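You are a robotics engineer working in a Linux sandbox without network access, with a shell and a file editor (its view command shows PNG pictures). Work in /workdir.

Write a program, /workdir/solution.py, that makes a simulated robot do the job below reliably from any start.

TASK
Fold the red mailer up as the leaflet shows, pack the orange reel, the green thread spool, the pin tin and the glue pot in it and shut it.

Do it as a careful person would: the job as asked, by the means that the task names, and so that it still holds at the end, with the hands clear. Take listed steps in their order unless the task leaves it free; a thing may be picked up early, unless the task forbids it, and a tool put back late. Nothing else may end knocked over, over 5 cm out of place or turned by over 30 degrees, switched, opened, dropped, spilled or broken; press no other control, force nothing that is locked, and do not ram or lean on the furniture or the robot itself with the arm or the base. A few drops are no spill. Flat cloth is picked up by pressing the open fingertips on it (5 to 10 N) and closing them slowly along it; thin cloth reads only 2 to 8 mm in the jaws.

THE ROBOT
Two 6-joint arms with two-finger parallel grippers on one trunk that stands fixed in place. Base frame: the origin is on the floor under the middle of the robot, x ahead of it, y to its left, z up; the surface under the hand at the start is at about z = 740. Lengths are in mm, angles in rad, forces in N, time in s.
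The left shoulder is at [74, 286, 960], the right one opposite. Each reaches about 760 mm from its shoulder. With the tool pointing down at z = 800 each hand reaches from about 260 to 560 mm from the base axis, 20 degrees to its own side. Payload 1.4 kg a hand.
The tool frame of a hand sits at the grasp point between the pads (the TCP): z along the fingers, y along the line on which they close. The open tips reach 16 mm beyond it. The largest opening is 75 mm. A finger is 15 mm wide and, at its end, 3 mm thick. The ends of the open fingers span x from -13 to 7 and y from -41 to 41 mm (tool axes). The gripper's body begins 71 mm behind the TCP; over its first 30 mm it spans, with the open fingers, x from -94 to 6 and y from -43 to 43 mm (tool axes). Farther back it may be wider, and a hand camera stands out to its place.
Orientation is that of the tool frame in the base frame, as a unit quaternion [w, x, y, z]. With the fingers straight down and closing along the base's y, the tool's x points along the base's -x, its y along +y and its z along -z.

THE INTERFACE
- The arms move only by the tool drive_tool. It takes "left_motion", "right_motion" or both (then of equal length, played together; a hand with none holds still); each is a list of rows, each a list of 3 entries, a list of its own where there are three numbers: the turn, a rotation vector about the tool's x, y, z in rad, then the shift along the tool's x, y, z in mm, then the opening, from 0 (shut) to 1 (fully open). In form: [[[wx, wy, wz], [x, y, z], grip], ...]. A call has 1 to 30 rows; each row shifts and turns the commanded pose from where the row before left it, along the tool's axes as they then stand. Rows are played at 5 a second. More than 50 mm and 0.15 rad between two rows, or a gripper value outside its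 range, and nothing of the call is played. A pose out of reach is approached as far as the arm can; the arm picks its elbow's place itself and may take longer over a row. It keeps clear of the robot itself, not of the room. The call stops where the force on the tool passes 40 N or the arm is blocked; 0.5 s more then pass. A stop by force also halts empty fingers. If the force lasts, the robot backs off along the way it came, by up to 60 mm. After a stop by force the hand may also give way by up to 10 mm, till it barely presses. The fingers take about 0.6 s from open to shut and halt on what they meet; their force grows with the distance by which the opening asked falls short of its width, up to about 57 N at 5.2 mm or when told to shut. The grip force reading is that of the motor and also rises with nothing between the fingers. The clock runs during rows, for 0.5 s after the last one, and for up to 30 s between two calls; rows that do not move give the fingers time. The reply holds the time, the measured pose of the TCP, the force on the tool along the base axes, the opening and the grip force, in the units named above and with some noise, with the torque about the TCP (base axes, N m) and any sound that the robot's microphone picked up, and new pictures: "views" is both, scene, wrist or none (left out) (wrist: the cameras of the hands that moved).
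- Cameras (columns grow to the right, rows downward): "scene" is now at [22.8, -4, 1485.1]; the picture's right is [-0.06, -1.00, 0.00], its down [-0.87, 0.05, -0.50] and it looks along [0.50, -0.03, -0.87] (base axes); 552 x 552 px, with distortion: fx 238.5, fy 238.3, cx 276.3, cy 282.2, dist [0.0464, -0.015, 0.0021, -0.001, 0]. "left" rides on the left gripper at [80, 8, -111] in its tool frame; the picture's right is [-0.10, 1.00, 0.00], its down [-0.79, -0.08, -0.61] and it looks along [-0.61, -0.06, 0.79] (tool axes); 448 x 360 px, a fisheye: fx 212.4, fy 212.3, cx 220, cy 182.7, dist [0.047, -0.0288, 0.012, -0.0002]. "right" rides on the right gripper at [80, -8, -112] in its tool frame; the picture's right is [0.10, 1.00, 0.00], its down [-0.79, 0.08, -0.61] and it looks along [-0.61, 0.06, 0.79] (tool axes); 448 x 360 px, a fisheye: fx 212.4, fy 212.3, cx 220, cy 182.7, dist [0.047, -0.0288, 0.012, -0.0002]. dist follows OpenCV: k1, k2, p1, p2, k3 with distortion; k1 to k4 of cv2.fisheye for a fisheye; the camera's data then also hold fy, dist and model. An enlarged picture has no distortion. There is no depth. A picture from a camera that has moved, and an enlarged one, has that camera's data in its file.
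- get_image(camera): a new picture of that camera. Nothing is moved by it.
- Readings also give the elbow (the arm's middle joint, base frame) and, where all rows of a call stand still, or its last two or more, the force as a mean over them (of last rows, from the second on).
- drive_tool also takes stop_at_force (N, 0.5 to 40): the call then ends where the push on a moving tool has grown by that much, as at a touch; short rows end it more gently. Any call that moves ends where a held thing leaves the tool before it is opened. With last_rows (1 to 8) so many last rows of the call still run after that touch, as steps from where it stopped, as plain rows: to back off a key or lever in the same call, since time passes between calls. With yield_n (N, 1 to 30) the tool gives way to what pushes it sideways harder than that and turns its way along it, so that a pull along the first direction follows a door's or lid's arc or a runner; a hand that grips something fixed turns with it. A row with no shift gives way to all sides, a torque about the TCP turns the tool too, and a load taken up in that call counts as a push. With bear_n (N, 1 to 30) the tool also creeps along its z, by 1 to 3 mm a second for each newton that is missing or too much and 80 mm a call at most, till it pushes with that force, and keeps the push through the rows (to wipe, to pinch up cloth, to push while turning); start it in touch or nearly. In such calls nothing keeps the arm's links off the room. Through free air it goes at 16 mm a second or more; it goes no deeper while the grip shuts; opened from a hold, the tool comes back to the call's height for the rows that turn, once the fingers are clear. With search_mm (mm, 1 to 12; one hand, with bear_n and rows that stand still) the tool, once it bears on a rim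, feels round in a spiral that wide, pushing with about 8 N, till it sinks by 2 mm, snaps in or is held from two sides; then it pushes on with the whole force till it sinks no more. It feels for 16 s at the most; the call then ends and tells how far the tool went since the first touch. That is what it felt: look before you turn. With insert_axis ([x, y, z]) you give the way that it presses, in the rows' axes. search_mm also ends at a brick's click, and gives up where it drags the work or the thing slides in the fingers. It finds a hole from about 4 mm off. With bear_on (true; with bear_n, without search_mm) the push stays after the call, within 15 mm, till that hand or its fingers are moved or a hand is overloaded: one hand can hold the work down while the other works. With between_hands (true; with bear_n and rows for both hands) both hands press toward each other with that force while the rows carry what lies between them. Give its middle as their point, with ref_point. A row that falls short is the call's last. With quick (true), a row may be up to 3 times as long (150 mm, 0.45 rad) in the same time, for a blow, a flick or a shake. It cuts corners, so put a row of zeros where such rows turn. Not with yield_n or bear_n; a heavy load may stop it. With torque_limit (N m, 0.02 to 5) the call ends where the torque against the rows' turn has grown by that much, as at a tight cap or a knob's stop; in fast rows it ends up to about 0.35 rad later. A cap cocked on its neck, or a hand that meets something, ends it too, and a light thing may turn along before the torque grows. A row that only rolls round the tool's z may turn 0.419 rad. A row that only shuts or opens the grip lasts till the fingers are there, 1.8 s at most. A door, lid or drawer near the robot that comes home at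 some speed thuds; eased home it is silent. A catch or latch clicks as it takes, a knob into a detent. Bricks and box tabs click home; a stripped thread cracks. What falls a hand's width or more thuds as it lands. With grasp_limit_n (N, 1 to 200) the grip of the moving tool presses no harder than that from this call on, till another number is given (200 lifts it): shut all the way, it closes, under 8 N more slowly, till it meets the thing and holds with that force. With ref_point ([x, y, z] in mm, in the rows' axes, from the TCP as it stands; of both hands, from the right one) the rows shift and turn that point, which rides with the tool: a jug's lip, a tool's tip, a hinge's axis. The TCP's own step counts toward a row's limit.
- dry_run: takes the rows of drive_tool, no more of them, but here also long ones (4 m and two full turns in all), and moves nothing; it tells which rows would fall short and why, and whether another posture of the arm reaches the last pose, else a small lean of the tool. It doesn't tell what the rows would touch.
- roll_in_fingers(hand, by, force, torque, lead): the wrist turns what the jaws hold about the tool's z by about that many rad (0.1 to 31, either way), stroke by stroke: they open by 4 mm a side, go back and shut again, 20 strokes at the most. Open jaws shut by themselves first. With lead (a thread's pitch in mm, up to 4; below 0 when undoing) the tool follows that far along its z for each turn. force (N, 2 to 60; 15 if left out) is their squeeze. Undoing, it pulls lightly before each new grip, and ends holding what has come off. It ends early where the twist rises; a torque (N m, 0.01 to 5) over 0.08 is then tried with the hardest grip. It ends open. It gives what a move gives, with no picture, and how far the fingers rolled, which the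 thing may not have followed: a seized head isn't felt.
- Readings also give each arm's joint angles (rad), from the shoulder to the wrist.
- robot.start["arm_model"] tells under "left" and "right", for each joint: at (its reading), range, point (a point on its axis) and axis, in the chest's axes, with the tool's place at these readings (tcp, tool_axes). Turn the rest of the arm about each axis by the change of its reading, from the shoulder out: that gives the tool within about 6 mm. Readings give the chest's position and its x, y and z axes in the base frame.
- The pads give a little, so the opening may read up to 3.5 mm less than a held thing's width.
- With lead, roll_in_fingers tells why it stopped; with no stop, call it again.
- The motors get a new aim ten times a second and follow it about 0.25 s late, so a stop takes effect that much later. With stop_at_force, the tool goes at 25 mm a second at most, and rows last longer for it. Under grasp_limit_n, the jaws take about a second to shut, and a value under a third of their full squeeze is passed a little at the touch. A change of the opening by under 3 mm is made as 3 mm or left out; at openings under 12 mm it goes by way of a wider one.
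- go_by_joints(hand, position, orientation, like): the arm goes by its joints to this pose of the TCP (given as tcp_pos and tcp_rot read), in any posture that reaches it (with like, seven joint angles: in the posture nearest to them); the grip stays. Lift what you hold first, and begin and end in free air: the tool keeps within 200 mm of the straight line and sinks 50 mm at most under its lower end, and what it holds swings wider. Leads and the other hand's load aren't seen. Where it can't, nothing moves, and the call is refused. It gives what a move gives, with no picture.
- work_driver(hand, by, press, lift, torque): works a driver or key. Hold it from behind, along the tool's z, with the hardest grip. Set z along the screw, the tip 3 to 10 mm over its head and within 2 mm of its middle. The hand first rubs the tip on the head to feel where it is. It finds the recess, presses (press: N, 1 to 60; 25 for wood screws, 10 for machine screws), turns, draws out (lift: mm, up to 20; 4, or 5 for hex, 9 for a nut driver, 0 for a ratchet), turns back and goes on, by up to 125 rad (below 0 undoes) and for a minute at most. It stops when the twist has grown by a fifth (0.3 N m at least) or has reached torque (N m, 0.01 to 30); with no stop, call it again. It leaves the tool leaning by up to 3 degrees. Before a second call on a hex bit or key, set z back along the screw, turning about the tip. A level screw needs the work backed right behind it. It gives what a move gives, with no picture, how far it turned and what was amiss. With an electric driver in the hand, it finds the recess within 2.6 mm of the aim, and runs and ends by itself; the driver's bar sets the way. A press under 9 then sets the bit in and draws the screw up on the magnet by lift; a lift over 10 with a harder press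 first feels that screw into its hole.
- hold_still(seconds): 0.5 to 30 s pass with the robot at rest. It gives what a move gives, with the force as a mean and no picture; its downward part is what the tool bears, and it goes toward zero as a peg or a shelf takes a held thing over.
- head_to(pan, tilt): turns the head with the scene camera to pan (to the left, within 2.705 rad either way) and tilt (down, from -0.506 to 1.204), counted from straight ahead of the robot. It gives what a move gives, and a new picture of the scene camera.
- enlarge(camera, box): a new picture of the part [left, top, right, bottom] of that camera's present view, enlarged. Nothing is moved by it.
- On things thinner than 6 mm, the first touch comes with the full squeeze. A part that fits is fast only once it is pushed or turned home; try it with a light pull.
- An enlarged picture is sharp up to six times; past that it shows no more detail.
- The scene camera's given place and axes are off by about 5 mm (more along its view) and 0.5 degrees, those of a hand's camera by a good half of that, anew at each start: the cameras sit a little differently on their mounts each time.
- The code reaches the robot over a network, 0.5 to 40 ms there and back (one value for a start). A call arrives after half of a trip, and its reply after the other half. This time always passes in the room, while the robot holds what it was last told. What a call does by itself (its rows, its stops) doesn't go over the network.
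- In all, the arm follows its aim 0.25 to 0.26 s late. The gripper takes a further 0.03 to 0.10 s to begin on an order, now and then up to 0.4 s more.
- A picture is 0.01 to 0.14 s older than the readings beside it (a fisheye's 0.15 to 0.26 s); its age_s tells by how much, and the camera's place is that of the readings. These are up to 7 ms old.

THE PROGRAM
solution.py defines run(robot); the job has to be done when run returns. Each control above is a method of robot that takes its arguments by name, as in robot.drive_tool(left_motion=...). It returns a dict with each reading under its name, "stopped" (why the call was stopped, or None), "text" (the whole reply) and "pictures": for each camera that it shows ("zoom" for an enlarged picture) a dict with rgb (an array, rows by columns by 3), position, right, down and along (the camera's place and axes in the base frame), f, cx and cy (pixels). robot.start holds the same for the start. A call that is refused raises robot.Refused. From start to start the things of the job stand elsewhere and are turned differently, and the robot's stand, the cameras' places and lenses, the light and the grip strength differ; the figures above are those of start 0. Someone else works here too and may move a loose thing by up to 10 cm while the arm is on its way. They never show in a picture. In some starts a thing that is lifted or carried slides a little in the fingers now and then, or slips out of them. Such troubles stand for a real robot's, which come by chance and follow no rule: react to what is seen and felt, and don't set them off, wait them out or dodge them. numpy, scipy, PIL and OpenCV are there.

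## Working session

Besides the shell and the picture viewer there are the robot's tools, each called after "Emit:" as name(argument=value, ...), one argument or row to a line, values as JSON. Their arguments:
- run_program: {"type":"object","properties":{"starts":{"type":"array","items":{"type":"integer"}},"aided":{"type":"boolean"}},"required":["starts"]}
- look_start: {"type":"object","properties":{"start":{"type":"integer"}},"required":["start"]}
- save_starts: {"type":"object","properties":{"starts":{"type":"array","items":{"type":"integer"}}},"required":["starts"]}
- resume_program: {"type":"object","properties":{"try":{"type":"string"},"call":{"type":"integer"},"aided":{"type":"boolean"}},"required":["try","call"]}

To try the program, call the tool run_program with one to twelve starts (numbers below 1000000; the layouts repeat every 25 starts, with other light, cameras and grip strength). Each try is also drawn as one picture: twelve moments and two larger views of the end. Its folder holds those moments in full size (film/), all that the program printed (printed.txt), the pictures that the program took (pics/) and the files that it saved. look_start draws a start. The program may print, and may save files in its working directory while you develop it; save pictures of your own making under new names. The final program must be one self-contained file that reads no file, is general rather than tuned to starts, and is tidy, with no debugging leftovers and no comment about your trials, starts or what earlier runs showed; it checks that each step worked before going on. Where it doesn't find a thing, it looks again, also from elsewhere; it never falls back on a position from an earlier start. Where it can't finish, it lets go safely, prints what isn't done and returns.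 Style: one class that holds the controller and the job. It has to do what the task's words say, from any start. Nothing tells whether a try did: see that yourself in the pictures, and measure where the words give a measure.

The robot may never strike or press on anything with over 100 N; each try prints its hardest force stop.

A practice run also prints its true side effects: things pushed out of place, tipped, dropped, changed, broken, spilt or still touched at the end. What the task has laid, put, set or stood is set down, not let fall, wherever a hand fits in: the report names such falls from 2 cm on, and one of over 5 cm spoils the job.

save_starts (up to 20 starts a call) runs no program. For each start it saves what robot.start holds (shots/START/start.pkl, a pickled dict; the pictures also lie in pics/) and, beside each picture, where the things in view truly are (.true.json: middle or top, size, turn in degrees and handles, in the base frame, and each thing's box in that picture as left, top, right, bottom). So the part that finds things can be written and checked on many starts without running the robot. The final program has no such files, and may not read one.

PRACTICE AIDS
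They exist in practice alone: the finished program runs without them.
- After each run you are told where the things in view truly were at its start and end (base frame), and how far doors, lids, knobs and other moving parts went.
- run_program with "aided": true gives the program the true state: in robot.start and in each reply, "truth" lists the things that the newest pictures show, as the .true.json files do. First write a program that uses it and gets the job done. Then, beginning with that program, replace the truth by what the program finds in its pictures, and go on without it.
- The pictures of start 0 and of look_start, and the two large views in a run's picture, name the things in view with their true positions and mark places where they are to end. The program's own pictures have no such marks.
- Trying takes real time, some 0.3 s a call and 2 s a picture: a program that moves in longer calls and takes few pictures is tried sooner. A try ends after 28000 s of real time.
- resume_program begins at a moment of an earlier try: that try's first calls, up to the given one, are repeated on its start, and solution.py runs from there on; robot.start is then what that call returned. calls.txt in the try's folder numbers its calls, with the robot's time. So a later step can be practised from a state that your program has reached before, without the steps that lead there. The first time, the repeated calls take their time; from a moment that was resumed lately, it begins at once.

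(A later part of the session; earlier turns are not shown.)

```bash
cd /workdir && cat V.sh sides.py pry.py mk.sh; python3 sides.py 080; python3 pry.py 080
```

```text
#!/bin/bash
# ./V.sh run_start from to [width]
awk -v a=$2 -v b=$3 '{n=substr($1,2)+0; if(n>=a&&n<=b)print}' /workdir/runs/$1/log.txt | sed 's/  */ /g; s/\[ /[/g; s/\.0\([],}) ]\)/\1/g; s/\. / /g; s/\.\]/]/g; s/np.float64//g; s/array//g; s/ true//; s/ dq.*//' | cut -c1-${4:-220}
import re,glob,sys
for d in sorted(glob.glob(f'/workdir/runs/{sys.argv[1]}*')):
    st={}; line=''
    for l in open(d+'/log.txt'):
        st.update({k:int(v) for k,v in re.findall(r'(\w+)=(-?\d+)',l)})
        m=re.match(r'#(\d+) (up|over|astride|pinch|press \d+|== side|== failed|!! heard)',l)
        if not m: continue
        t=m[2]
        if t=='up': h='r' if ' r ' in l[:12] else 'le'; line=f"{d[14:]} #{m[1]} {h} "; continue
        if not line: continue
        S=lambda:f"{st.get(h+'ow')}/{st.get(h+'wt')}/{st.get(h+'iw')}"
        tt=re.search(r' t(\d+) ',l); tt='' if not tt or tt[1] in '01' else 'T'+tt[1]
        if t=='over': line+=f"w{st['frw']},{st['bw']} e{st.get(h+'fre')},{st.get(h+'be')} over {S()} "
        elif t=='astride': line+='e'+re.sub(r'\s+',' ',re.search(r'e (\[.*?\])',l)[1])+' '
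        elif t=='pinch': line+=f"p{S()}{tt} "
        elif t.startswith('press'): line+=f"P{S()}{tt} "
        elif t=='!! heard': line+='click'*l.count('click')+' '
        else: print(line,t[3:]); line=''
import re,glob,sys
for d in sorted(sum([glob.glob(f'/workdir/runs/{a}*') for a in sys.argv[1:]],[])):
    last=-9; line=''
    for l in open(d+'/log.txt'):
        m=re.match(r'#(\d+) pry (-?\d+) ([\d.]+)',l)
        if not m: continue
        st={k:int(v) for k,v in re.findall(r'(\w+)=(-?\d+)',l)}
        h=re.search(r' ([lr]) \[\s*(\S+)\s+(\S+)',l); x,y=float(h[2]),float(h[3])
        if abs(x)>100: k='r' if x>0 else 'le'; t=f"{st.get(k+'ow',0)+st.get(k+'wt',0)+st.get(k+'iw',0)}"; kind='side'
        elif y>100: t=f"{st.get('tfl',0)+st.get('li',0)}"; kind='flap'
        else: t=f"{st.get('frw',0)}"; kind='front'
        F=[float(v) for v in re.search(r'F \[(.*?)\]',l)[1].split()]
        if int(m[1])!=last+1:
            if line: print(line)
            line=f"{d[14:].replace('_start','.')} #{m[1]} {kind} "
        line+=f"{m[2]}/{float(m[3]):.0f}({t},{max(abs(F[0]),abs(F[1])):.0f}N) "; last=int(m[1])
    if line: print(line)
#!/bin/bash
# ./mk.sh [checkpoint.pkl|-] [extra python line] [experiment.py]: builds solution.py from src/
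cd /workdir
cat src/*.py $3 > solution.py
echo "$2" >> solution.py
if [ -n "$1" ] && [ "$1" != - ]; then python3 -c "
import base64,zlib,pickle,sys
b=open('$1','rb').read(); open('solution.py','a').write('\nSTATE=%r\n'%base64.b64encode(zlib.compress(b))); print('resume at call',pickle.loads(b)['calls'])"; fi
python3 -c "import ast;ast.parse(open('/workdir/solution.py').read())"
python3 -m pyflakes solution.py 2>/dev/null | head
080_start104 #419 r w90,90 e90,90 over 90/20/95 e[0.1 4.1 6.3] p90/23/135 p90/29/133 p90/40/128 p90/47/125T2 p90/49/125 p90/53/123T2 p90/57/121 p90/56/122 p90/59/120 p90/59/121T2 p90/60/120 p90/57/122 p90/60/120 p90/58/121T2 p90/60/120 p90/58/121 p90/60/120 p90/58/121T2 p90/59/120  failed
080_start107 #393 r w91,89 e90,90 over 90/95/11 e[0.6 1.2 2.3] p90/82/84 p90/74/96 p90/69/107 p90/69/111 p90/78/102 clickclick p90/81/100 P90/81/99 P90/81/98 P90/90/91  side
080_start107 #468 le w90,89 e90,90 over 90/76/30 e[-0.8 0. 2.2] p90/83/81 p90/75/94 p90/70/104 p90/70/110 p90/75/105 clickclick p90/80/100 P90/80/99 P90/80/99 P90/90/91  side
080_start110 #389 r  failed
080_start110 #436 r  failed
080_start110 #483 r w90,89 e90,90 over 90/98/10 e[-0.3 4.4 4.2] p89/90/74 p89/78/91 p90/71/104 p90/69/110 p90/69/110 p90/78/103 p90/78/103 p90/79/101 clickclick p90/80/101 P90/80/100 P90/81/98 P90/89/91  side
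080_start110 #558 le w90,89 e90,90 over 90/74/33 e[1.7 3. 3.3] p90/81/84 p90/72/98 p90/69/108 p90/69/111 p90/71/109 p90/68/111 p90/72/108 p90/78/102 clickclick p90/80/101 P90/80/100 P90/80/100 P90/89/91  side
080_start113 #371 r w91,89 e90,90 over 90/18/94 e[-0.4 -0.3 1.7] p90/23/136 p90/39/128 p90/50/124 p90/58/122 p90/60/120 p90/59/121T2 p90/60/120 p90/59/121T2 p90/60/120 p90/58/121 p90/60/120 p90/59/120T3 p90/60/120 p90/58/121T2 p90/60/120 p90/58/121T2 p90/59/120 p90/58/121T2 p90/59/120  failed
080_start114 #389 r w91,88 e90,90 over 90/11/100 e[-0.4 -0.5 -1.1] p90/15/139 p90/29/133 p90/48/125 p90/57/122T3 p90/58/121T2 p90/56/122T2 p90/59/120 p90/59/120 p90/60/120 p90/58/121T3 p90/59/120 p90/56/122T2 p90/60/120 p90/58/121T3 p90/59/120 p90/55/122T3 p90/58/122T2 p90/57/122T3 p90/59/120  failed
080_start115 #356 r w91,88 e90,90 over 90/91/11 e[-0.9 2.1 4.6] p90/72/99 p89/76/94 p90/69/109 clickclick p90/81/100 P90/81/98 P90/84/95 P90/90/90  side
080_start115 #418 le w91,88 e90,90 over 90/93/11 e[1.3 3.1 6. ] p90/87/76 p90/77/91 p90/70/102 p90/69/106 p90/69/107 p90/69/107 clickclick p90/80/100 P90/80/99 P90/85/96 P90/90/90  side
080_start119 #392 r w91,89 e90,90 over 90/70/32 e[0.7 2.9 3.6] p90/82/83 p90/72/100 p90/69/107 clickclick p90/80/100T2 P90/80/99 P90/88/92 P90/90/90  side
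080_start119 #463 le w90,89 e90,90 over 90/95/11 e[2.5 3.5 4.7] p89/87/77 p90/74/96 p90/69/106 clickclick p90/81/99 P90/81/98 P90/85/94 P90/90/90  side
080_start120 #350 r w91,89 e90,90 over 90/91/11 e[-1.5 0.7 5.1] p90/84/80 p89/76/94 p90/69/106 p90/76/104 p90/78/102 clickclick p90/81/100 P90/81/98 P90/81/98 P90/89/92  side
080_start120 #423 le w90,89 e90,90 over 90/95/11 e[1. 2.8 5.7] p90/85/78 p90/79/87 p90/70/104 p90/69/108 p90/69/108 p90/70/110 clickclick p90/80/101 P90/80/99 P90/86/94 P90/90/91  side
080_start122 #396 r w90,89 e90,90 over 90/95/12 e[-1.6 2.7 3.9] p90/86/77 p90/75/93 p90/70/104 p90/69/111 p90/70/110 p90/77/103 p90/79/101 clickclick p90/81/100T2 P90/81/98 P90/83/97 P90/90/91  side
080_start122 #476 le w90,89 e90,90 over 90/66/41 e[-0. 1.4 3.7] p90/86/78 p90/78/90 p90/71/101 p90/69/107 p90/69/107 p90/69/111 p90/75/105 clickclick p90/79/101T2 P90/80/100 P90/80/99 P90/89/92  side
080.104 #156 flap 10/50(11,15N) 20/50(20,15N) 115/38(4,0N) 
080.104 #166 flap 14/50(18,15N) 27/49(30,14N) 61/40(66,6N) 
080.104 #176 flap 77/29(80,6N) 
080.104 #184 flap 69/24(74,6N) 
080.104 #192 flap 69/22(73,6N) 
080.104 #200 flap 67/22(72,6N) 
080.104 #225 front 12/54(11,15N) 22/55(20,14N) 31/56(29,14N) 41/56(39,13N) 
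080.104 #412 side 21/56(22,10N) 45/57(44,5N) 73/57(19,3N) 
080.107 #151 flap 10/50(10,16N) 22/50(22,14N) 120/41(4,2N) 
080.107 #161 flap 16/49(19,15N) 31/50(34,9N) 47/49(50,7N) 
080.107 #181 front 13/56(12,16N) 108/54(0,1N) 
080.107 #190 front 13/56(12,15N) 24/57(22,14N) 105/51(4,2N) 
080.107 #200 front 17/55(20,14N) 34/56(38,9N) 53/56(55,5N) 
080.107 #386 side 16/56(16,10N) 33/58(30,7N) 49/60(45,6N) 
080.107 #461 side 14/56(16,10N) 29/55(30,10N) 46/55(49,5N) 
080.108 #152 flap 9/52(8,16N) 16/52(16,16N) 23/52(24,15N) 33/53(35,13N) 44/53(46,10N) 
080.108 #174 front 11/54(10,14N) 21/54(19,15N) 103/52(5,0N) 
080.108 #184 front 17/53(19,15N) 34/54(35,10N) 53/55(54,7N) 
080.110 #156 flap 11/50(10,16N) 23/49(22,14N) 35/50(35,12N) 50/50(50,10N) 
080.110 #177 front 12/53(10,14N) 107/52(0,1N) 
080.110 #186 front 12/53(11,14N) 22/54(19,15N) 104/51(3,1N) 
080.110 #196 front 15/52(15,14N) 29/54(30,9N) 47/54(47,6N) 
080.110 #382 side 16/55(16,10N) 33/58(29,7N) 46/62(38,5N) 
080.110 #429 side 17/55(17,10N) 34/57(30,7N) 47/61(41,6N) 
080.110 #476 side 20/54(23,10N) 42/55(40,5N) 58/57(54,4N) 
080.110 #551 side 14/54(14,11N) 33/54(31,10N) 51/56(49,6N) 
080.113 #139 flap 11/50(11,16N) 19/51(19,16N) 118/39(4,2N) 
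080.113 #149 flap 15/49(19,16N) 31/49(34,10N) 46/50(49,7N) 
080.113 #169 front 11/55(11,15N) 107/52(0,1N) 
080.113 #178 front 13/54(14,15N) 25/55(25,15N) 47/49(51,8N) 
080.113 #364 side 17/55(17,11N) 36/57(36,8N) 58/58(58,5N) 
080.114 #172 flap 11/49(10,15N) 21/49(20,13N) 26/50(26,14N) 38/50(38,12N) 50/50(51,10N) 
080.114 #194 front 13/56(12,15N) 26/56(25,16N) 39/57(38,12N) 51/57(50,12N) 
080.114 #381 side 13/55(12,11N) 28/55(26,11N) 44/56(42,9N) 61/57(60,5N) 
080.115 #124 flap 11/50(13,15N) 115/38(2,1N) 
080.115 #133 flap 12/50(15,16N) 29/50(31,13N) 50/48(55,7N) 
080.115 #153 front 13/54(12,14N) 24/54(22,14N) 109/48(4,1N) 
080.115 #163 front 17/52(20,14N) 33/53(36,8N) 50/53(51,6N) 
080.115 #349 side 16/55(16,11N) 32/57(30,7N) 49/60(46,5N) 
080.115 #411 side 15/56(17,11N) 34/57(33,6N) 51/57(49,5N) 
080.119 #132 flap 11/49(10,16N) 18/49(17,15N) 121/37(2,0N) 
080.119 #142 flap 11/48(13,17N) 20/48(21,16N) 31/48(31,13N) 72/39(73,6N) 
080.119 #163 front 11/54(11,15N) 112/55(0,0N) 
080.119 #172 front 10/54(11,15N) 111/55(0,0N) 
080.119 #181 front 11/54(12,16N) 112/55(0,1N) 
080.119 #190 front 12/54(12,15N) 111/55(0,0N) 
080.119 #199 front 14/53(15,15N) 29/54(30,15N) 47/54(49,8N) 
080.119 #385 side 16/55(16,12N) 35/57(30,8N) 52/58(48,5N) 
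080.119 #456 side 17/54(19,11N) 35/56(33,7N) 53/57(48,6N) 
080.120 #133 flap 10/48(9,15N) 22/48(21,14N) 34/49(33,12N) 50/49(49,10N) 
080.120 #154 front 11/54(9,14N) 18/54(16,14N) 24/54(22,15N) 31/55(29,14N) 39/56(37,12N) 47/56(45,11N) 
080.120 #343 side 16/54(14,10N) 33/57(28,6N) 52/58(45,4N) 
080.120 #415 side 15/55(12,11N) 32/57(28,8N) 45/60(40,7N) 58/59(55,5N) 
080.122 #163 flap 10/49(11,15N) 21/49(21,14N) 107/39(4,1N) 
080.122 #173 flap 15/48(18,15N) 32/49(35,9N) 48/49(50,6N) 
080.122 #193 front 12/54(10,15N) 20/55(18,14N) 101/45(5,2N) 
080.122 #203 front 15/53(19,13N) 29/54(32,11N) 46/53(49,7N) 
080.122 #389 side 19/54(18,11N) 37/57(33,8N) 56/58(51,4N) 
080.122 #469 side 14/56(16,10N) 34/54(36,9N) 53/54(55,5N) 
```

```bash
cd /workdir && ./V.sh 080_start114 376 396 260; echo; ./V.sh 080_start113 360 376 260; echo; ./V.sh 080_start115 345 360 260
```

```text
#381 pry 13 54.9| [410, 0] -90 t0 riw=6 rwt=6 lefre=90 lebe=85 frw=91 bw=89 rbe=86 r [212.4 1.4 14.5] e [-1.3 1.4 0.8] F [11 -0.4 -2.8] w 24.8
#382 pry 28 54.8| [410, 0] -90 t0 riw=13 lefre=90 rwt=13 lebe=85 frw=91 bw=89 rbe=86 rfre=89 r [207.6 0.7 27.4] e [-1.7 0.7 0.8] F [11.1 0 -1.1] w 24.8
#383 pry 44 55.5| [410, 0] -90 t0 riw=27 lefre=90 lebe=85 frw=91 rwt=15 bw=89 rbe=86 rfre=89 r [198.9 1.2 40.7] e [-2.6 1.2 2.2] F [8.7 -1 1.4] w 24.4
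#384 pry 61 56.8| [410, 0] -90 t0 riw=47 lefre=90 lebe=85 frw=91 bw=89 rwt=13 rbe=86 rfre=89 r [186.8 0.9 51.5] e [-2.6 0.9 2.4] F [5 -0.4 0 ] w 24.4
#386 | [410, 0] -90 t0 riw=21 lefre=90 lebe=85 frw=91 bw=89
#389 up r [88.8 -2.4 96.2] e [-1.4 2.6 6.3] F [2.8 0.6 5.9] w 66.2
#390 choose 1 [15626, 20958] | [410, 0] -90 t0 rwt=8 riw=38 row=80 lefre=90 rfre=89 lebe=85 frw=91 bw=88 rbe=89
#395 over| [410, 0] -90 t0 rfre=90 row=90 riw=100 rwt=11 rbe=90 lefre=90 lebe=85 frw=91 bw=88 r [50.9 -7.4 53.3] e [-1.2 0.1 -2.3] F [2.4 -2.2 5.3] w 66.2
#396 astride r [95.6 -5.5 10.9] e [-0.4 -0.5 -1.1] F [4.5 -4.7 3.7] w 37.7

#364 pry 17 55.3| [408, 0] -90 t0 riw=9 rwt=8 lefre=90 frw=91 lebe=86 bw=90 rbe=85 r [211.8 3.1 18.6] e [-2 3.1 4.9] F [11.4 0.2 -2 ] w 24.8
#365 pry 36 57.2| [408, 0] -90 t0 riw=21 lefre=90 frw=91 lebe=86 rwt=15 bw=90 rbe=85 rfre=90 r [205 3.2 36 ] e [-2.3 3.2 5.6] F [7.7 -0.5 -1.2] w 24.4
#366 pry 58 57.8| [408, 0] -90 t0 riw=42 lefre=90 frw=91 lebe=86 bw=90 rwt=16 rbe=85 rfre=90 r [189.5 3.1 51.1] e [-5.9 3.1 6.5] F [4.9 -0.6 -1.1] w 24.4
#368 | [408, 0] -90 t0 riw=16 lefre=90 frw=91 lebe=86 bw=90
#371 up r [85.8 -2.8 98 ] e [-4.4 2.2 8 ] F [2.2 1.5 4.9] w 65.7
#372 choose 1 [15353, 21269] | [408, -1] -90 t0 rwt=8 riw=28 row=85 lefre=90 rfre=90 frw=91 lebe=86 bw=89 rbe=89

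#349 pry 16 54.8| [413, 1] -90 t0 riw=8 rwt=8 lefre=88 lebe=84 bw=90 frw=91 rbe=84 r [211.6 3.4 17.5] e [-2.2 3.4 3.9] F [10.7 1.4 -3.1] w 24.6
#350 pry 32 57.3| [413, 1] -90 t0 riw=14 lefre=88 lebe=84 rwt=14 bw=90 frw=91 row=2 rbe=84 rfre=89 r [207.5 2.9 32.6] e [-0.3 2.9 3 ] F [7.1 0.5 -2.1] w 24.6
#351 pry 49 59.5| [414, 1] -90 t0 riw=15 lefre=88 lebe=84 bw=90 frw=91 rwt=28 row=3 rbe=84 rfre=89 r [197.9 2.9 47 ] e [-0.5 2.9 5.3] F [5.2 0.3 -1.7] w 24.3
#353 | [414, 1] -90 t0 lefre=88 lebe=84 bw=90 frw=91 rwt=8
#356 up r [88.1 -2.7 93.1] e [-2.1 2.3 3.2] F [2.2 -3.4 3.5] w 65.7
#357 choose 1 [12535, 17692] | [414, 1] -90 t0 rwt=19 riw=5 row=89 rfre=90 lefre=88 lebe=84 bw=88 frw=91 rbe=89
```

```bash
cd /workdir && cat src/00_head.py src/05_box.py src/10_geom.py src/20_vis.py src/25_find.py
```

```text
"""Fold the red mailer, pack the four things in it and shut it.

Lengths are in mm, forces in N and angles in degrees, but for joint angles (rad).
The box frame lies on the table under the middle of the mailer's floor: y points to the lid, z up.
"""
import re
from functools import partial
from itertools import takewhile
from types import SimpleNamespace

import cv2
import numpy as np
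from scipy.optimize import least_squares
from scipy.spatial.transform import Rotation
import pickle, json  #DBG
np.set_printoptions(precision=1, suppress=True, linewidth=200)  #DBG

TABLE = 740.0
HANDS = ('left', 'right')
SIDE = {'left': 1, 'right': -1}
OTHER = {'left': 'right', 'right': 'left'}
TIP = 16.0
OPEN = 75.0

# The arm: joint ranges, and how its soft joints differ from their commands and their readings.
JOINT_MIN = np.array([-2.583, -1.536, 0.035, -1.536, 0.035, -2.059])
JOINT_MAX = np.array([3.019, 2.059, 3.054, 1.536, 3.107, 2.059])
STIFFNESS = np.array([80.0, 80.0, 80.0, 10.0, 10.0, 10.0])
FRICTION = np.array([4.5, 5.0, 16.0, 21.0, 17.5, 13.5]) / 1000
LOAD_FRICTION = np.array([0.0, 2.3, 0.0, 0.0, 0.0, 0.0]) / 1000
DROOP = np.array([0.0, 3.0, 4.0, -1.0, 0.0, 0.0]) / 1000
BACKLASH = np.radians([0.16, 0.1, 0.05, 0.2, 0.2, 0.23])
FLEX = np.radians([0.0, 0.04, 0.07, 0.05, 0.0, 0.0])
# How far off each calibrated figure may be: joint zeros, the arm's seat (shift, turn), the camera's mount (shift, turn).
ARM_SPREAD = np.r_[np.radians([0.6, 0.8, 0.6, 3, 2.5, 2.5]), [3] * 3, [0.006] * 3, [4] * 3, [0.005] * 3]
NEUTRAL = np.array([0.0, 0.6, 1.5, 1.04, 1.57, 0.0])
CAMERA = np.array([80.0, 0.0, -111.0])
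TRUNK_CORNER = np.array([185.0, 0.0, 875.0])
APEX = np.array([5.0, 39.4, TIP])

CARD = 3.0


def mirrored(half):
    return half + [(-x, y) for x, y in half[::-1] if x]


def blank_panels():
    """The panels of the flat blank, each with its parent, the foot of its hinge and its outline."""
    flap = [(76.5, 225.2), (76.5, 260), (74.1, 269), (67.5, 275.6), (58.5, 278)]
    panels = {'floor': (None, None, mirrored([(93.3, -56.5), (93.3, 56.5)])),
              'front': ('floor', (0, -56.5), mirrored([(0, -104), (7.8, -107), (11, -115), (90, -115), (90, -56.5)])),
              'back': ('floor', (0, 56.5), mirrored([(90, 56.5), (90, 115.8)])),
              'lid': ('back', (0, 115.8), mirrored([(82, 115.8), (82, 225.2)])),
              'flap': ('lid', (0, 225.2), mirrored(flap))}
    ear = [(90, 59), (140, 59), (142.5, 62.5), (142.5, 97), (118, 111.5), (90, 113)]
    wing = [(82, 116), (100, 124), (116, 140), (126, 156), (132, 167), (132, 201), (82, 219)]
    for side in (1, -1):
        for name, parent, hinge, outline in (
                ('front ear', 'front', 89.9, [(x, -y) for x, y in ear[::-1]]),
                ('back ear', 'back', 89.9, ear),
                ('wing', 'lid', 82, wing),
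                ('outer', 'floor', 93.3, [(93.3, -57.7), (152.2, -57.7), (152.2, 57.7), (93.3, 57.7)]),
                ('top', ('outer', side), 152.2, [(152.2, -54), (159, -54), (159, 54), (152.2, 54)]),
                ('inner', ('top', side), 159, [(159, -53.7), (217, -51), (217, 51), (159, 53.7)])):
            panels[name, side] = parent, (side * hinge, 0), [(side * x, y) for x, y in outline[::side]]
    return {name: (parent, hinge, np.array(outline, float)) for name, (parent, hinge, outline) in panels.items()}


PANELS = blank_panels()
FLAT = {name: 0.0 for name in PANELS if name != 'floor'}
EARS = [(ear, side) for ear in ('front ear', 'back ear') for side in (1, -1)]
MIDDLE = np.array([0.0, 57.0, 0.0])

# Notches in the flat blank's outline: where a fingertip sits, and from where it gets there. Two that face each other
# make a cage, in which the blank has to follow the fingertips.
EAR_ROOT, THUMB_CUT = [(-148, -63, 0), (-157, -72, 0)], [(0, -109, 0), (0, -124, 0)]
WING_ROOT, FLAP_ROOT = [(103, 119, 0), (121, 125, 0)], [(83, 227, 0), (91, 236, 0)]
CAGES = [np.array(pair[::order]) * [side, 1, 1] for side in (1, -1) for order in (1, -1) for pair in (
    (EAR_ROOT, np.negative(EAR_ROOT)), (EAR_ROOT, WING_ROOT), (EAR_ROOT, FLAP_ROOT), (THUMB_CUT, WING_ROOT),
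    (np.multiply(WING_ROOT, [-1, 1, 1]), WING_ROOT))]

# The poses (x, y, yaw) in which the mailer is worked on.
LID_RIGHT, LID_AWAY = np.array([400.0, 30.0, 180.0]), np.array([410.0, 0.0, -90.0])

# Places (x, y toward the hand's side, height) and leans (heading toward that side, tilt) to calibrate from.
VIEWPOINTS = [(360, 200, 150, 0, 0), (400, 240, 90, -90, 18), (330, 150, 100, -40, 30), (440, 130, 90, 0, 22),
              (300, 70, 110, -90, 5), (390, 110, 80, -90, 38), (290, 240, 90, 20, 12), (380, 60, 130, -50, 15)]


# What is to be packed, in this order. Each has a size, and a least and a most warmth, yellowness and lightness.
# The hand holds it with this tilt and its tips that far past the middle, lowers it into the box at entry (out, ahead)
# and sets it down at spot; then it is shoved sideways till it is stowed that far out.
ITEMS = [dict(name='pin tin', size=(56, 38, 17), least=(-1, -1.5, -1.5), most=(-0.12, -0.33, 1),
              tilt=33, past=17, entry=(8, -24), spot=(16, -24), stowed=43),
         dict(name='orange reel', size=(54, 54, 16), least=(0.13, 0.08, -1.2), most=(0.8, 1.5, 1),
              tilt=44, past=5, entry=(16, 20), spot=(-14, 26), stowed=-44),
         dict(name='glue pot', size=(44, 44, 26), least=(-0.2, -0.32, -0.7), most=(0.06, -0.075, 2),
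              tilt=44, past=5, entry=(-20, 22), spot=(-20, 29), stowed=-48),
         dict(name='green thread spool', size=(34, 34, 26), least=(-1.5, -0.12, -1.6), most=(-0.2, 0.6, 1),
              tilt=33, past=4, entry=(21, -14), spot=(21, -14), stowed=21)]

def turn(vector):
    """Rotation matrix of a rotation vector (rad)."""
    return cv2.Rodrigues(np.asarray(vector, float))[0]


def spin(degrees):
    return turn([0, 0, np.radians(degrees)])


def between(first, second):
    """Rotation vector that takes one frame to another, in the first one's axes."""
    return Rotation.from_matrix(first.T @ second).as_rotvec()


def wrap(degrees):
    return (degrees + 180) % 360 - 180


def pointing(heading, tilt, roll=0.0):
    """Tool frame whose fingers point down, lean by tilt toward heading and are rolled about themselves."""
    return spin(heading) @ turn([0, -np.radians(tilt), 0]) @ np.diag([-1.0, 1.0, -1.0]) @ spin(roll)


def chain(hand, q):
    """TCP, tool frame, and a point and the axis of each joint."""
    side = SIDE[hand]
    frame = turn([0, 0, -side * q[0]])
    across = frame[:, 1]
    points = [np.array([60.0, 300.0 * side, 960.0])]
    points.append(points[0] + 20 * frame[:, 0])
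    for pitch, link in ((q[1], [0, 0, 264]), (q[2] - np.pi / 2, [245, 0, 60]), (q[3], [74, 0, 0])):
        frame = frame @ turn([0, pitch, 0])
        points.append(points[-1] + frame @ link)
    points.append(points[-1])
    swing = side * frame[:, 2]
    frame = frame @ turn([0, 0, side * (q[4] - np.pi / 2)]) @ turn([-side * q[5], 0, 0])
    tool = np.column_stack([-frame[:, 2], frame[:, 1], frame[:, 0]])
    axes = np.array([[0, 0, -side], across, across, across, swing, -side * tool[:, 2]])
    return points[-1] + tool @ [44, 0, 166.3], tool, np.array(points), axes


def joints_for(hand, tcp, tool):
    """Joint angles for a tool pose, and by how much (rad) they keep within their ranges."""
    side = SIDE[hand]
    wrist = tcp - tool @ [44, 0, 166.3] - [60, 300 * side, 960]
    azimuth = np.arctan2(wrist[1], wrist[0])
    local = turn([0, 0, -azimuth]) @ tool
    pitch = np.arctan2(-local[2, 2], local[0, 2])
    swing = np.arcsin(np.clip(local[1, 2], -1, 1))
    across = (turn([0, pitch, 0]) @ turn([0, 0, swing])).T @ local[:, 1]
    out = np.hypot(wrist[0], wrist[1]) - 20 - 74 * np.cos(pitch)
    up = wrist[2] + 74 * np.sin(pitch)
    upper, fore, span = 264.0, np.hypot(245, 60), np.hypot(out, up)
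    cosine = (span ** 2 - upper ** 2 - fore ** 2) / (2 * upper * fore)
    bend = np.arccos(np.clip(cosine, -1, 1))
    shoulder = np.arctan2(out, up) - np.arctan2(fore * np.sin(bend), upper + fore * np.cos(bend))
    elbow = bend + np.arctan2(60, 245)
    q = np.array([-side * azimuth, shoulder, elbow, pitch - shoulder - elbow + np.pi / 2,
                  np.pi / 2 + side * swing, -side * np.arctan2(across[2], across[1])])
    off_trunk = (tcp + tool @ CAMERA - TRUNK_CORNER)[[0, 2]].max()
    margin = min((q - JOINT_MIN).min(), (JOINT_MAX - q).min(), 2 * (0.95 - cosine), off_trunk / 200)
    return np.clip(q, JOINT_MIN + 0.01, JOINT_MAX - 0.01), margin


def torques(hand, q, push=np.zeros(3)):
    """Joint torques (N m) of the arm's own weight, and of a push of the fingertips."""
    tcp, tool, points, axes = chain(hand, q)
    masses = (((points[1] + points[2]) / 2, 1.4, 2), ((points[2] + points[3]) / 2, 1.0, 3),
              (points[4], 0.85, 4), (tcp + tool @ [-44, 0, -90], 0.7, 6))
    weight = np.zeros(6)
    for centre, mass, carriers in masses:
        weight[:carriers] += (np.cross(centre - points, [0, 0, -9.81 * mass]) * axes).sum(1)[:carriers]
    return weight / 1000, (np.cross(tcp + TIP * tool[:, 2] - points, push) * axes).sum(1) / 1000


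def arm_model(hand, figures):
    """How an arm truly differs from its readings. The readings are about right at the neutral posture."""
    seat, shoulder = turn(figures[9:12]), np.array([60.0, 300.0 * SIDE[hand], 960.0])
    neutral = seat @ (chain(hand, NEUTRAL + figures[:6] + FLEX * torques(hand, NEUTRAL)[0])[0] - shoulder)
    return SimpleNamespace(zero=figures[:6], seat=seat, mount_shift=figures[12:15], mount_turn=turn(figures[15:]),
                           shift=chain(hand, NEUTRAL)[0] + figures[6:9] - neutral - seat @ shoulder)


def true_pose(hand, model, q, way, weight):
    """TCP and tool frame for read joint angles, after the joints last moved the given way."""
    tcp, tool = chain(hand, q + model.zero + FLEX * weight - BACKLASH * way)[:2]
    return model.seat @ tcp + model.shift, model.seat @ tool


def on_hand(view, pose, model):
    """A hand camera's view, with the camera where it truly sits in the tool frame."""
    tcp, tool = pose
    return placed(view, tool.T @ (view.place - tcp) + model.mount_shift, model.mount_turn @ tool.T @ view.axes)


def stop(point, tool, opening=OPEN, push=(0, 0, 0), finger=0):
    """A waypoint: the place of the tips' middle (finger 0) or of the inner edge of one tip (+1, -1)."""
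    return SimpleNamespace(point=np.asarray(point, float), tool=tool, opening=float(opening),
                           push=np.asarray(push, float), finger=finger)


def tcp_of(goal):
    return goal.point - goal.tool @ [0, goal.finger * goal.opening / 2, TIP]


def blend(first, second, share):
    start = tcp_of(first) + first.tool @ [0, second.finger * first.opening / 2, TIP]
    return stop(start + share * (second.point - start), first.tool @ turn(share * between(first.tool, second.tool)),
                first.opening + share * (second.opening - first.opening),
                first.push + share * (second.push - first.push), second.finger)


def panel_frames(pose, folds):
    """For each panel, the turn and shift that take it from the flat blank to its place in the base frame."""
    frames = {'floor': (spin(pose[2]), np.array([pose[0], pose[1], TABLE]))}
    for name, (parent, hinge, _) in PANELS.items():
        if parent:
            fold = turn(np.radians(folds[name]) * np.sign([hinge[1], -hinge[0], 0]))
            axes, origin = frames[parent]
            pivot = np.array([*hinge, CARD / 2])
            frames[name] = axes @ fold, origin + axes @ (pivot - fold @ pivot)
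    return frames


def side_folds(hand, *angles):
    """The folds of the outer wall, the top and the inner wall on a hand's side of the box."""
    return {(name, -SIDE[hand]): angle for name, angle in zip(('outer', 'top', 'inner'), angles)}


def on_table(pose, points):
    """Points of the box frame in the base frame, for a pose (x, y, yaw) of the mailer."""
    return np.asarray(points) @ spin(pose[2]).T + [pose[0], pose[1], TABLE]


def off_by(pose, target, tolerance):
    """Whether a pose differs from a target by more than the tolerance in x, y or yaw."""
    return np.abs(np.r_[target[:2] - pose[:2], wrap(target[2] - pose[2])] / tolerance).max() > 1


def slide_way(pose, target):
    """Poses, in small steps, that take the flat blank to a target, turning it about its middle."""
    first, last, turned = on_table(pose, MIDDLE), on_table(target, MIDDLE), wrap(target[2] - pose[2])
    shares = np.linspace(0, 1, 2 + int(max(np.linalg.norm(last - first) / 25, abs(turned) / 8)))
    return [np.r_[(first + share * (last - first) - spin(yaw) @ MIDDLE)[:2], yaw]
            for share, yaw in zip(shares, pose[2] + shares * turned)]

def camera(picture):
    """A picture with its camera as the robot gives it."""
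    left, _, right = np.linalg.svd(np.column_stack([picture['right'], picture['down'], picture['along']]))
    return SimpleNamespace(rgb=picture['rgb'], place=np.array(picture['position'], float), axes=left @ right,
                           focal=np.array([picture['f'], picture.get('fy', picture['f'])]),
                           centre=np.array([picture['cx'], picture['cy']]),
                           dist=picture.get('dist'), fisheye=picture.get('model') == 'fisheye')


def placed(view, place, axes):
    return SimpleNamespace(**{**vars(view), 'place': place, 'axes': axes})


def nudged(view, change):
    """The view with its camera shifted (mm) and turned (rad) along the base axes."""
    return placed(view, view.place + change[:3], turn(change[3:]) @ view.axes)


def project(view, points):
    local = (np.asarray(points, float) - view.place) @ view.axes
    if view.fisheye:
        radius = np.linalg.norm(local[..., :2], axis=-1, keepdims=True) + 1e-9
        angle = np.minimum(np.arctan2(radius, local[..., 2:]), 1.6)
        flat = local[..., :2] / radius * angle * np.polyval([*view.dist[::-1], 1], angle ** 2)
    else:
        flat = local[..., :2] / np.maximum(local[..., 2:], 1)
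        if view.dist is not None:
            k1, k2, p1, p2, k3 = view.dist
            square = (flat ** 2).sum(-1, keepdims=True)
            flat = flat * (np.polyval([k3, k2, k1, 1], square) + 2 * flat @ [[p2], [p1]]) + square * [p2, p1]
    return view.centre + view.focal * flat


def ray(view, pixels):
    """Directions in the base frame in which the pixels look."""
    flat = (np.asarray(pixels, float) - view.centre) / view.focal
    if view.fisheye:
        radius = angle = np.linalg.norm(flat, axis=-1, keepdims=True) + 1e-9
        for _ in range(6):
            angle = radius / np.polyval([*view.dist[::-1], 1], angle ** 2)
        return np.concatenate([flat / radius * np.sin(angle), np.cos(angle)], -1) @ view.axes.T
    for _ in range(1 if view.dist is None else 6):
        way = np.concatenate([flat, np.ones_like(flat[..., :1])], -1) @ view.axes.T
        flat = flat - (project(view, view.place + 100 * way) - pixels) / view.focal
    return way


def on_level(view, pixels, height):
    """The points at this height over the table that the pixels show."""
    way = ray(view, pixels)
    return view.place + way * (TABLE + height - view.place[2]) / np.minimum(way[..., 2:], -1e-6)


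def sample(image, pixels):
    return cv2.remap(image, pixels[..., 0].astype('f4'), pixels[..., 1].astype('f4'), cv2.INTER_LINEAR)


def colours(view):
    """Warmth (log red/green), yellowness (log green/blue) and lightness of each pixel, less those of the table."""
    red, green, blue = np.log(cv2.GaussianBlur(view.rgb.astype('f4'), (0, 0), 0.7) + 2).transpose(2, 0, 1)
    tones = np.dstack([red - green, green - blue, green])
    top = sample(tones, project(view, table_grid((460, 0), (180, 600), 5))).reshape(-1, 3)
    top = top[(top[:, 0] < 0.5) & (top[:, 1] > 0.12) & (top[:, 1] < 0.7) & (top[:, 2] > 3.5)]
    tones -= np.median(top, 0) if len(top) > 100 else np.array([0.13, 0.32, 4.8], 'f4')
    view.tones = tones
    view.card = tones[..., 0] - 0.5 * tones[..., 1] > 0.4
    view.bare = ~view.card & (tones[..., 1] > -0.13) & (tones[..., 2] > -0.9)
    view.table = cv2.inRange(tones, (-0.1, -0.08, -0.8), (0.12, 0.14, 0.5)) > 0
    return view


def card_outline(spacing=5.0):
    """Points along the edges of every panel, on both faces, each with a second point a little further along."""
    edges = {}
    for name, (_, _, outline) in PANELS.items():
        pairs = []
        for first, second in zip(outline, np.roll(outline, -1, 0)):
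            length = np.linalg.norm(second - first)
            way = (second - first) / length
            for distance in np.linspace(3, length - 3, int(length / spacing)) if length > 12 else []:
                pairs += [[[*(first + (distance + ahead) * way), z] for ahead in (0, 1)] for z in (0, CARD)]
        edges[name] = np.array(pairs)
    return edges


EDGES = card_outline()


def edge_points(pose, folds):
    return np.vstack([EDGES[name] @ axes.T + origin for name, (axes, origin) in panel_frames(pose, folds).items()])


def corners(pose, folds, heights=(0, CARD)):
    """The corners of each panel's faces in the base frame."""
    return [np.insert(PANELS[name][2], 2, z, 1) @ axes.T + origin
            for name, (axes, origin) in panel_frames(pose, folds).items() for z in heights]


def silhouette(view, pose, folds, scale=1.0):
    """The mailer as it would show in the view, drawn at the given scale."""
    mask = np.zeros([int(size * scale) for size in view.rgb.shape[:2]], 'u1')
    faces = corners(pose, folds)
    if view.fisheye:
        faces = [np.linspace(face, np.roll(face, -1, 0), 6, False, axis=1).reshape(-1, 3) for face in faces]
    pixels = np.round(8 * (scale * (project(view, np.vstack(faces)) + 0.5) - 0.5)).astype('i4')
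    for face in np.split(pixels, np.cumsum([len(face) for face in faces])[:-1]):
        cv2.fillPoly(mask, [face], 1, shift=3)
    return mask


def rim_points(view, pose, folds):
    """Which edge points lie on the silhouette's rim; their pixels and outward normals."""
    pairs = project(view, edge_points(pose, folds))
    pixels, along = pairs[:, 0], pairs[:, 1] - pairs[:, 0]
    normals = along[:, ::-1] * [1, -1] / (np.linalg.norm(along, axis=1, keepdims=True) + 1e-9)
    mask = silhouette(view, pose, folds).astype('f4')
    cover = sample(mask, pixels[:, None] + np.array([[-6], [-2.5], [2.5], [6]]) * normals[:, None])
    behind, ahead = cover[:, :2].mean(1), cover[:, 2:].mean(1)
    normals *= np.sign(behind - ahead)[:, None]
    twin = np.arange(len(pixels)) ^ 1
    chosen = (np.abs(behind - ahead) > 0.95) & (((pixels - pixels[twin]) * normals).sum(1) >= 0)
    return chosen, pixels[chosen], normals[chosen]


def find_edges(view, pixels, normals, reach):
    """Where card turns to bare table along these normals, and along which of them it does."""
    steps = np.arange(-reach - 4, reach + 4.01, 0.5)
    lines = pixels[:, None] + steps[None, :, None] * normals[:, None]
    card, bare = sample(view.card.astype('f4'), lines), sample(view.bare.astype('f4'), lines)
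    light = sample(np.exp(view.tones[..., 2]), lines)
    rise = np.maximum(light[:, 5:-3] - light[:, 3:-5], 0)
    score = rise * (card[:, :-8] > 0.5) * (bare[:, 8:] > 0.5) * np.exp(-0.5 * (steps[4:-4] / reach) ** 2)
    weight = rise ** 2 * (np.abs(np.arange(rise.shape[1]) - score.argmax(1)[:, None]) <= 3) + 1e-9
    return pixels + (weight @ steps[4:-4] / weight.sum(1))[:, None] * normals, score.max(1) > 0


def fit_rim(scene_of, spread, reaches):
    """Changes, each about its spread at most, that lay the mailer's rim on the picture's.

    scene_of(changes) gives the view, the pose and the folds. Also tells how many rim points fit, and their share.
    """
    change = np.zeros(len(spread))
    for reach in reaches:
        view, pose, folds = scene_of(change)
        chosen, pixels, normals = rim_points(view, pose, folds)
        if len(pixels) == 0:
            return change, 0, 0.0
        edges, found = find_edges(view, pixels, normals, reach)

        def misfit(trial):
            view, pose, folds = scene_of(trial)
            offsets = (project(view, edge_points(pose, folds)[chosen, 0]) - edges) * normals
            return np.r_[offsets[found].sum(1), trial / spread]

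        result = least_squares(misfit, change, loss='soft_l1', f_scale=max(0.5, reach / 8), x_scale=spread,
                               max_nfev=8)
        change = result.x
    close = (np.abs(result.fun[:-len(spread)]) < 1.5).sum()
    return change, close, close / max(found.sum(), 1)


def find_apex(view, guess):
    """The top of the dark fingertip near a pixel of an enlarged hand picture."""
    left, top = np.maximum(guess.astype(int) - 45, 0)
    patch = cv2.GaussianBlur(view.rgb[top:top + 100, left:left + 90, 0].astype('f4'), (0, 0), 0.8)
    dark, light = np.percentile(patch[-15:], 10), np.percentile(patch[:40], 15)
    finger = cv2.morphologyEx((patch < (dark + light) / 2).astype('u1'), cv2.MORPH_OPEN,
                              cv2.getStructuringElement(cv2.MORPH_ELLIPSE, (5, 5)))
    _, labels, stats, _ = cv2.connectedComponentsWithStats(finger)
    if light < 1.4 * dark or len(stats) < 2:
        return None
    rows, columns = np.nonzero(labels == 1 + stats[1:, cv2.CC_STAT_AREA].argmax())
    return np.array([left + columns[rows <= rows.min() + 3].mean(), top + rows.min()]) if rows.min() > 2 else None


def cut_edges(view, pose, folds, name):
    """Pixels of those cut edges of a panel that face the camera."""
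    axes, origin = panel_frames(pose, folds)[name]
    edges = EDGES[name] @ axes.T + origin
    middles = (edges[::2, 0] + edges[1::2, 0]) / 2
    outward, sight = np.cross(edges[::2, 1] - edges[::2, 0], axes[:, 2]), view.place - middles
    facing = (outward * sight).sum(1) / np.linalg.norm(sight, axis=1)
    return project(view, middles[facing > min(0.6, facing.max() - 0.1)])


def fold_angle(view, pose, folds, name, angles):
    """The angle at which a panel's pale cut edges and its outline best match the view, and how pale those edges are."""
    lines = cv2.morphologyEx(view.tones @ np.array([1, -0.5, 0], 'f4'), cv2.MORPH_BLACKHAT, np.ones((13, 13), 'u1'))
    evidence = cv2.resize(view.card.astype('f4') - view.bare, None, fx=0.5, fy=0.5, interpolation=cv2.INTER_AREA)
    states = [{**folds, name: angle} for angle in angles]
    pale = np.array([sample(lines, cut_edges(view, pose, state, name)[None]).mean() for state in states])
    overlap = np.array([(silhouette(view, pose, state, 0.5) * evidence).sum() for state in states])
    best = np.argmax(pale + 40 * overlap / np.abs(overlap).max())
    return angles[best], pale[best]



def table_grid(middle, half, spacing, height=0.0):
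    """Points of a level grid; its columns run along x and its rows along y."""
    x, y = (np.arange(centre - size, centre + size, spacing) for centre, size in zip(middle, half))
    return np.stack(np.meshgrid(x, y, [TABLE + height]), -1)[:, :, 0]


def laid_on(grid, view, mask):
    return (sample(mask.astype('f4'), project(view, grid)) > 0.5).astype('u1')


def shape_of(view, size, centre, yaw, whole):
    """The outline that a round or an oblong thing, or just its top's label, casts on the level of its middle."""
    angles = np.radians(np.arange(0, 360, 15))
    plan = np.column_stack([np.cos(angles), np.sin(angles), 0 * angles])
    plan = (plan if size[0] == size[1] else np.sign(plan.round(3))) * size * (0.5 if whole else 0.43)
    points = np.vstack([plan @ spin(yaw).T + centre + [0, 0, end * size[2] / 2] for end in (1, -1)[:1 + whole]])
    points -= view.place
    return cv2.convexHull((view.place + points * (centre[2] - view.place[2]) / points[:, 2:])[:, :2].astype('f4'))


def likeness(first, second):
    shared = cv2.intersectConvexConvex(first, second)[0]
    return shared / (cv2.contourArea(first) + cv2.contourArea(second) - shared)


def centroid(polygon):
    moments = cv2.moments(polygon)
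    return np.array([moments['m10'], moments['m01']]) / moments['m00']


def spot_item(view, item, middle, half, spacing):
    """The patch of an item's colour, lying on table or card, that is most like it: likeness, centre and yaw."""
    grid = table_grid(middle, half, spacing, item.size[2] / 2)
    mask = laid_on(grid, view, cv2.inRange(view.tones, item.least, item.most) * ~view.card > 0)
    mask = cv2.morphologyEx(mask, cv2.MORPH_OPEN, np.ones((3, 3), 'u1'))
    mask = cv2.morphologyEx(mask, cv2.MORPH_CLOSE, np.ones((2 * int(4.5 / spacing) + 1,) * 2, 'u1'))
    _, labels, stats, _ = cv2.connectedComponentsWithStats(mask)
    areas = stats[:, cv2.CC_STAT_AREA] * spacing ** 2
    ground = (view.table | view.card).astype('f4')
    found = [(0.0, None, 0.0)]
    for label in 1 + np.flatnonzero(np.abs(np.log(areas[1:] / (item.size[0] * item.size[1]))) < 1.4):
        outline = cv2.convexHull(grid[labels == label][:, :2].astype('f4'))
        seen = np.r_[centroid(outline), grid[0, 0, 2]]
        around = np.concatenate([seen + scale * np.insert(outline - seen[:2], 2, 0, -1) for scale in (1.5, 1.8)])
        if areas[label] < 0.6 * cv2.contourArea(outline) or sample(ground, project(view, around)).mean() < 0.35:
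            continue
        for whole in (True, False):
            centre = seen + [*(seen[:2] - centroid(shape_of(view, item.size, seen, 0, whole))), 0]
            found += [(likeness(outline, shape_of(view, item.size, centre, yaw, whole)) - 0.05 * (not whole), centre, yaw)
                      for yaw in ([0] if item.size[0] == item.size[1] else range(-90, 90, 2))]
    return max(found, key=lambda entry: entry[0])
```

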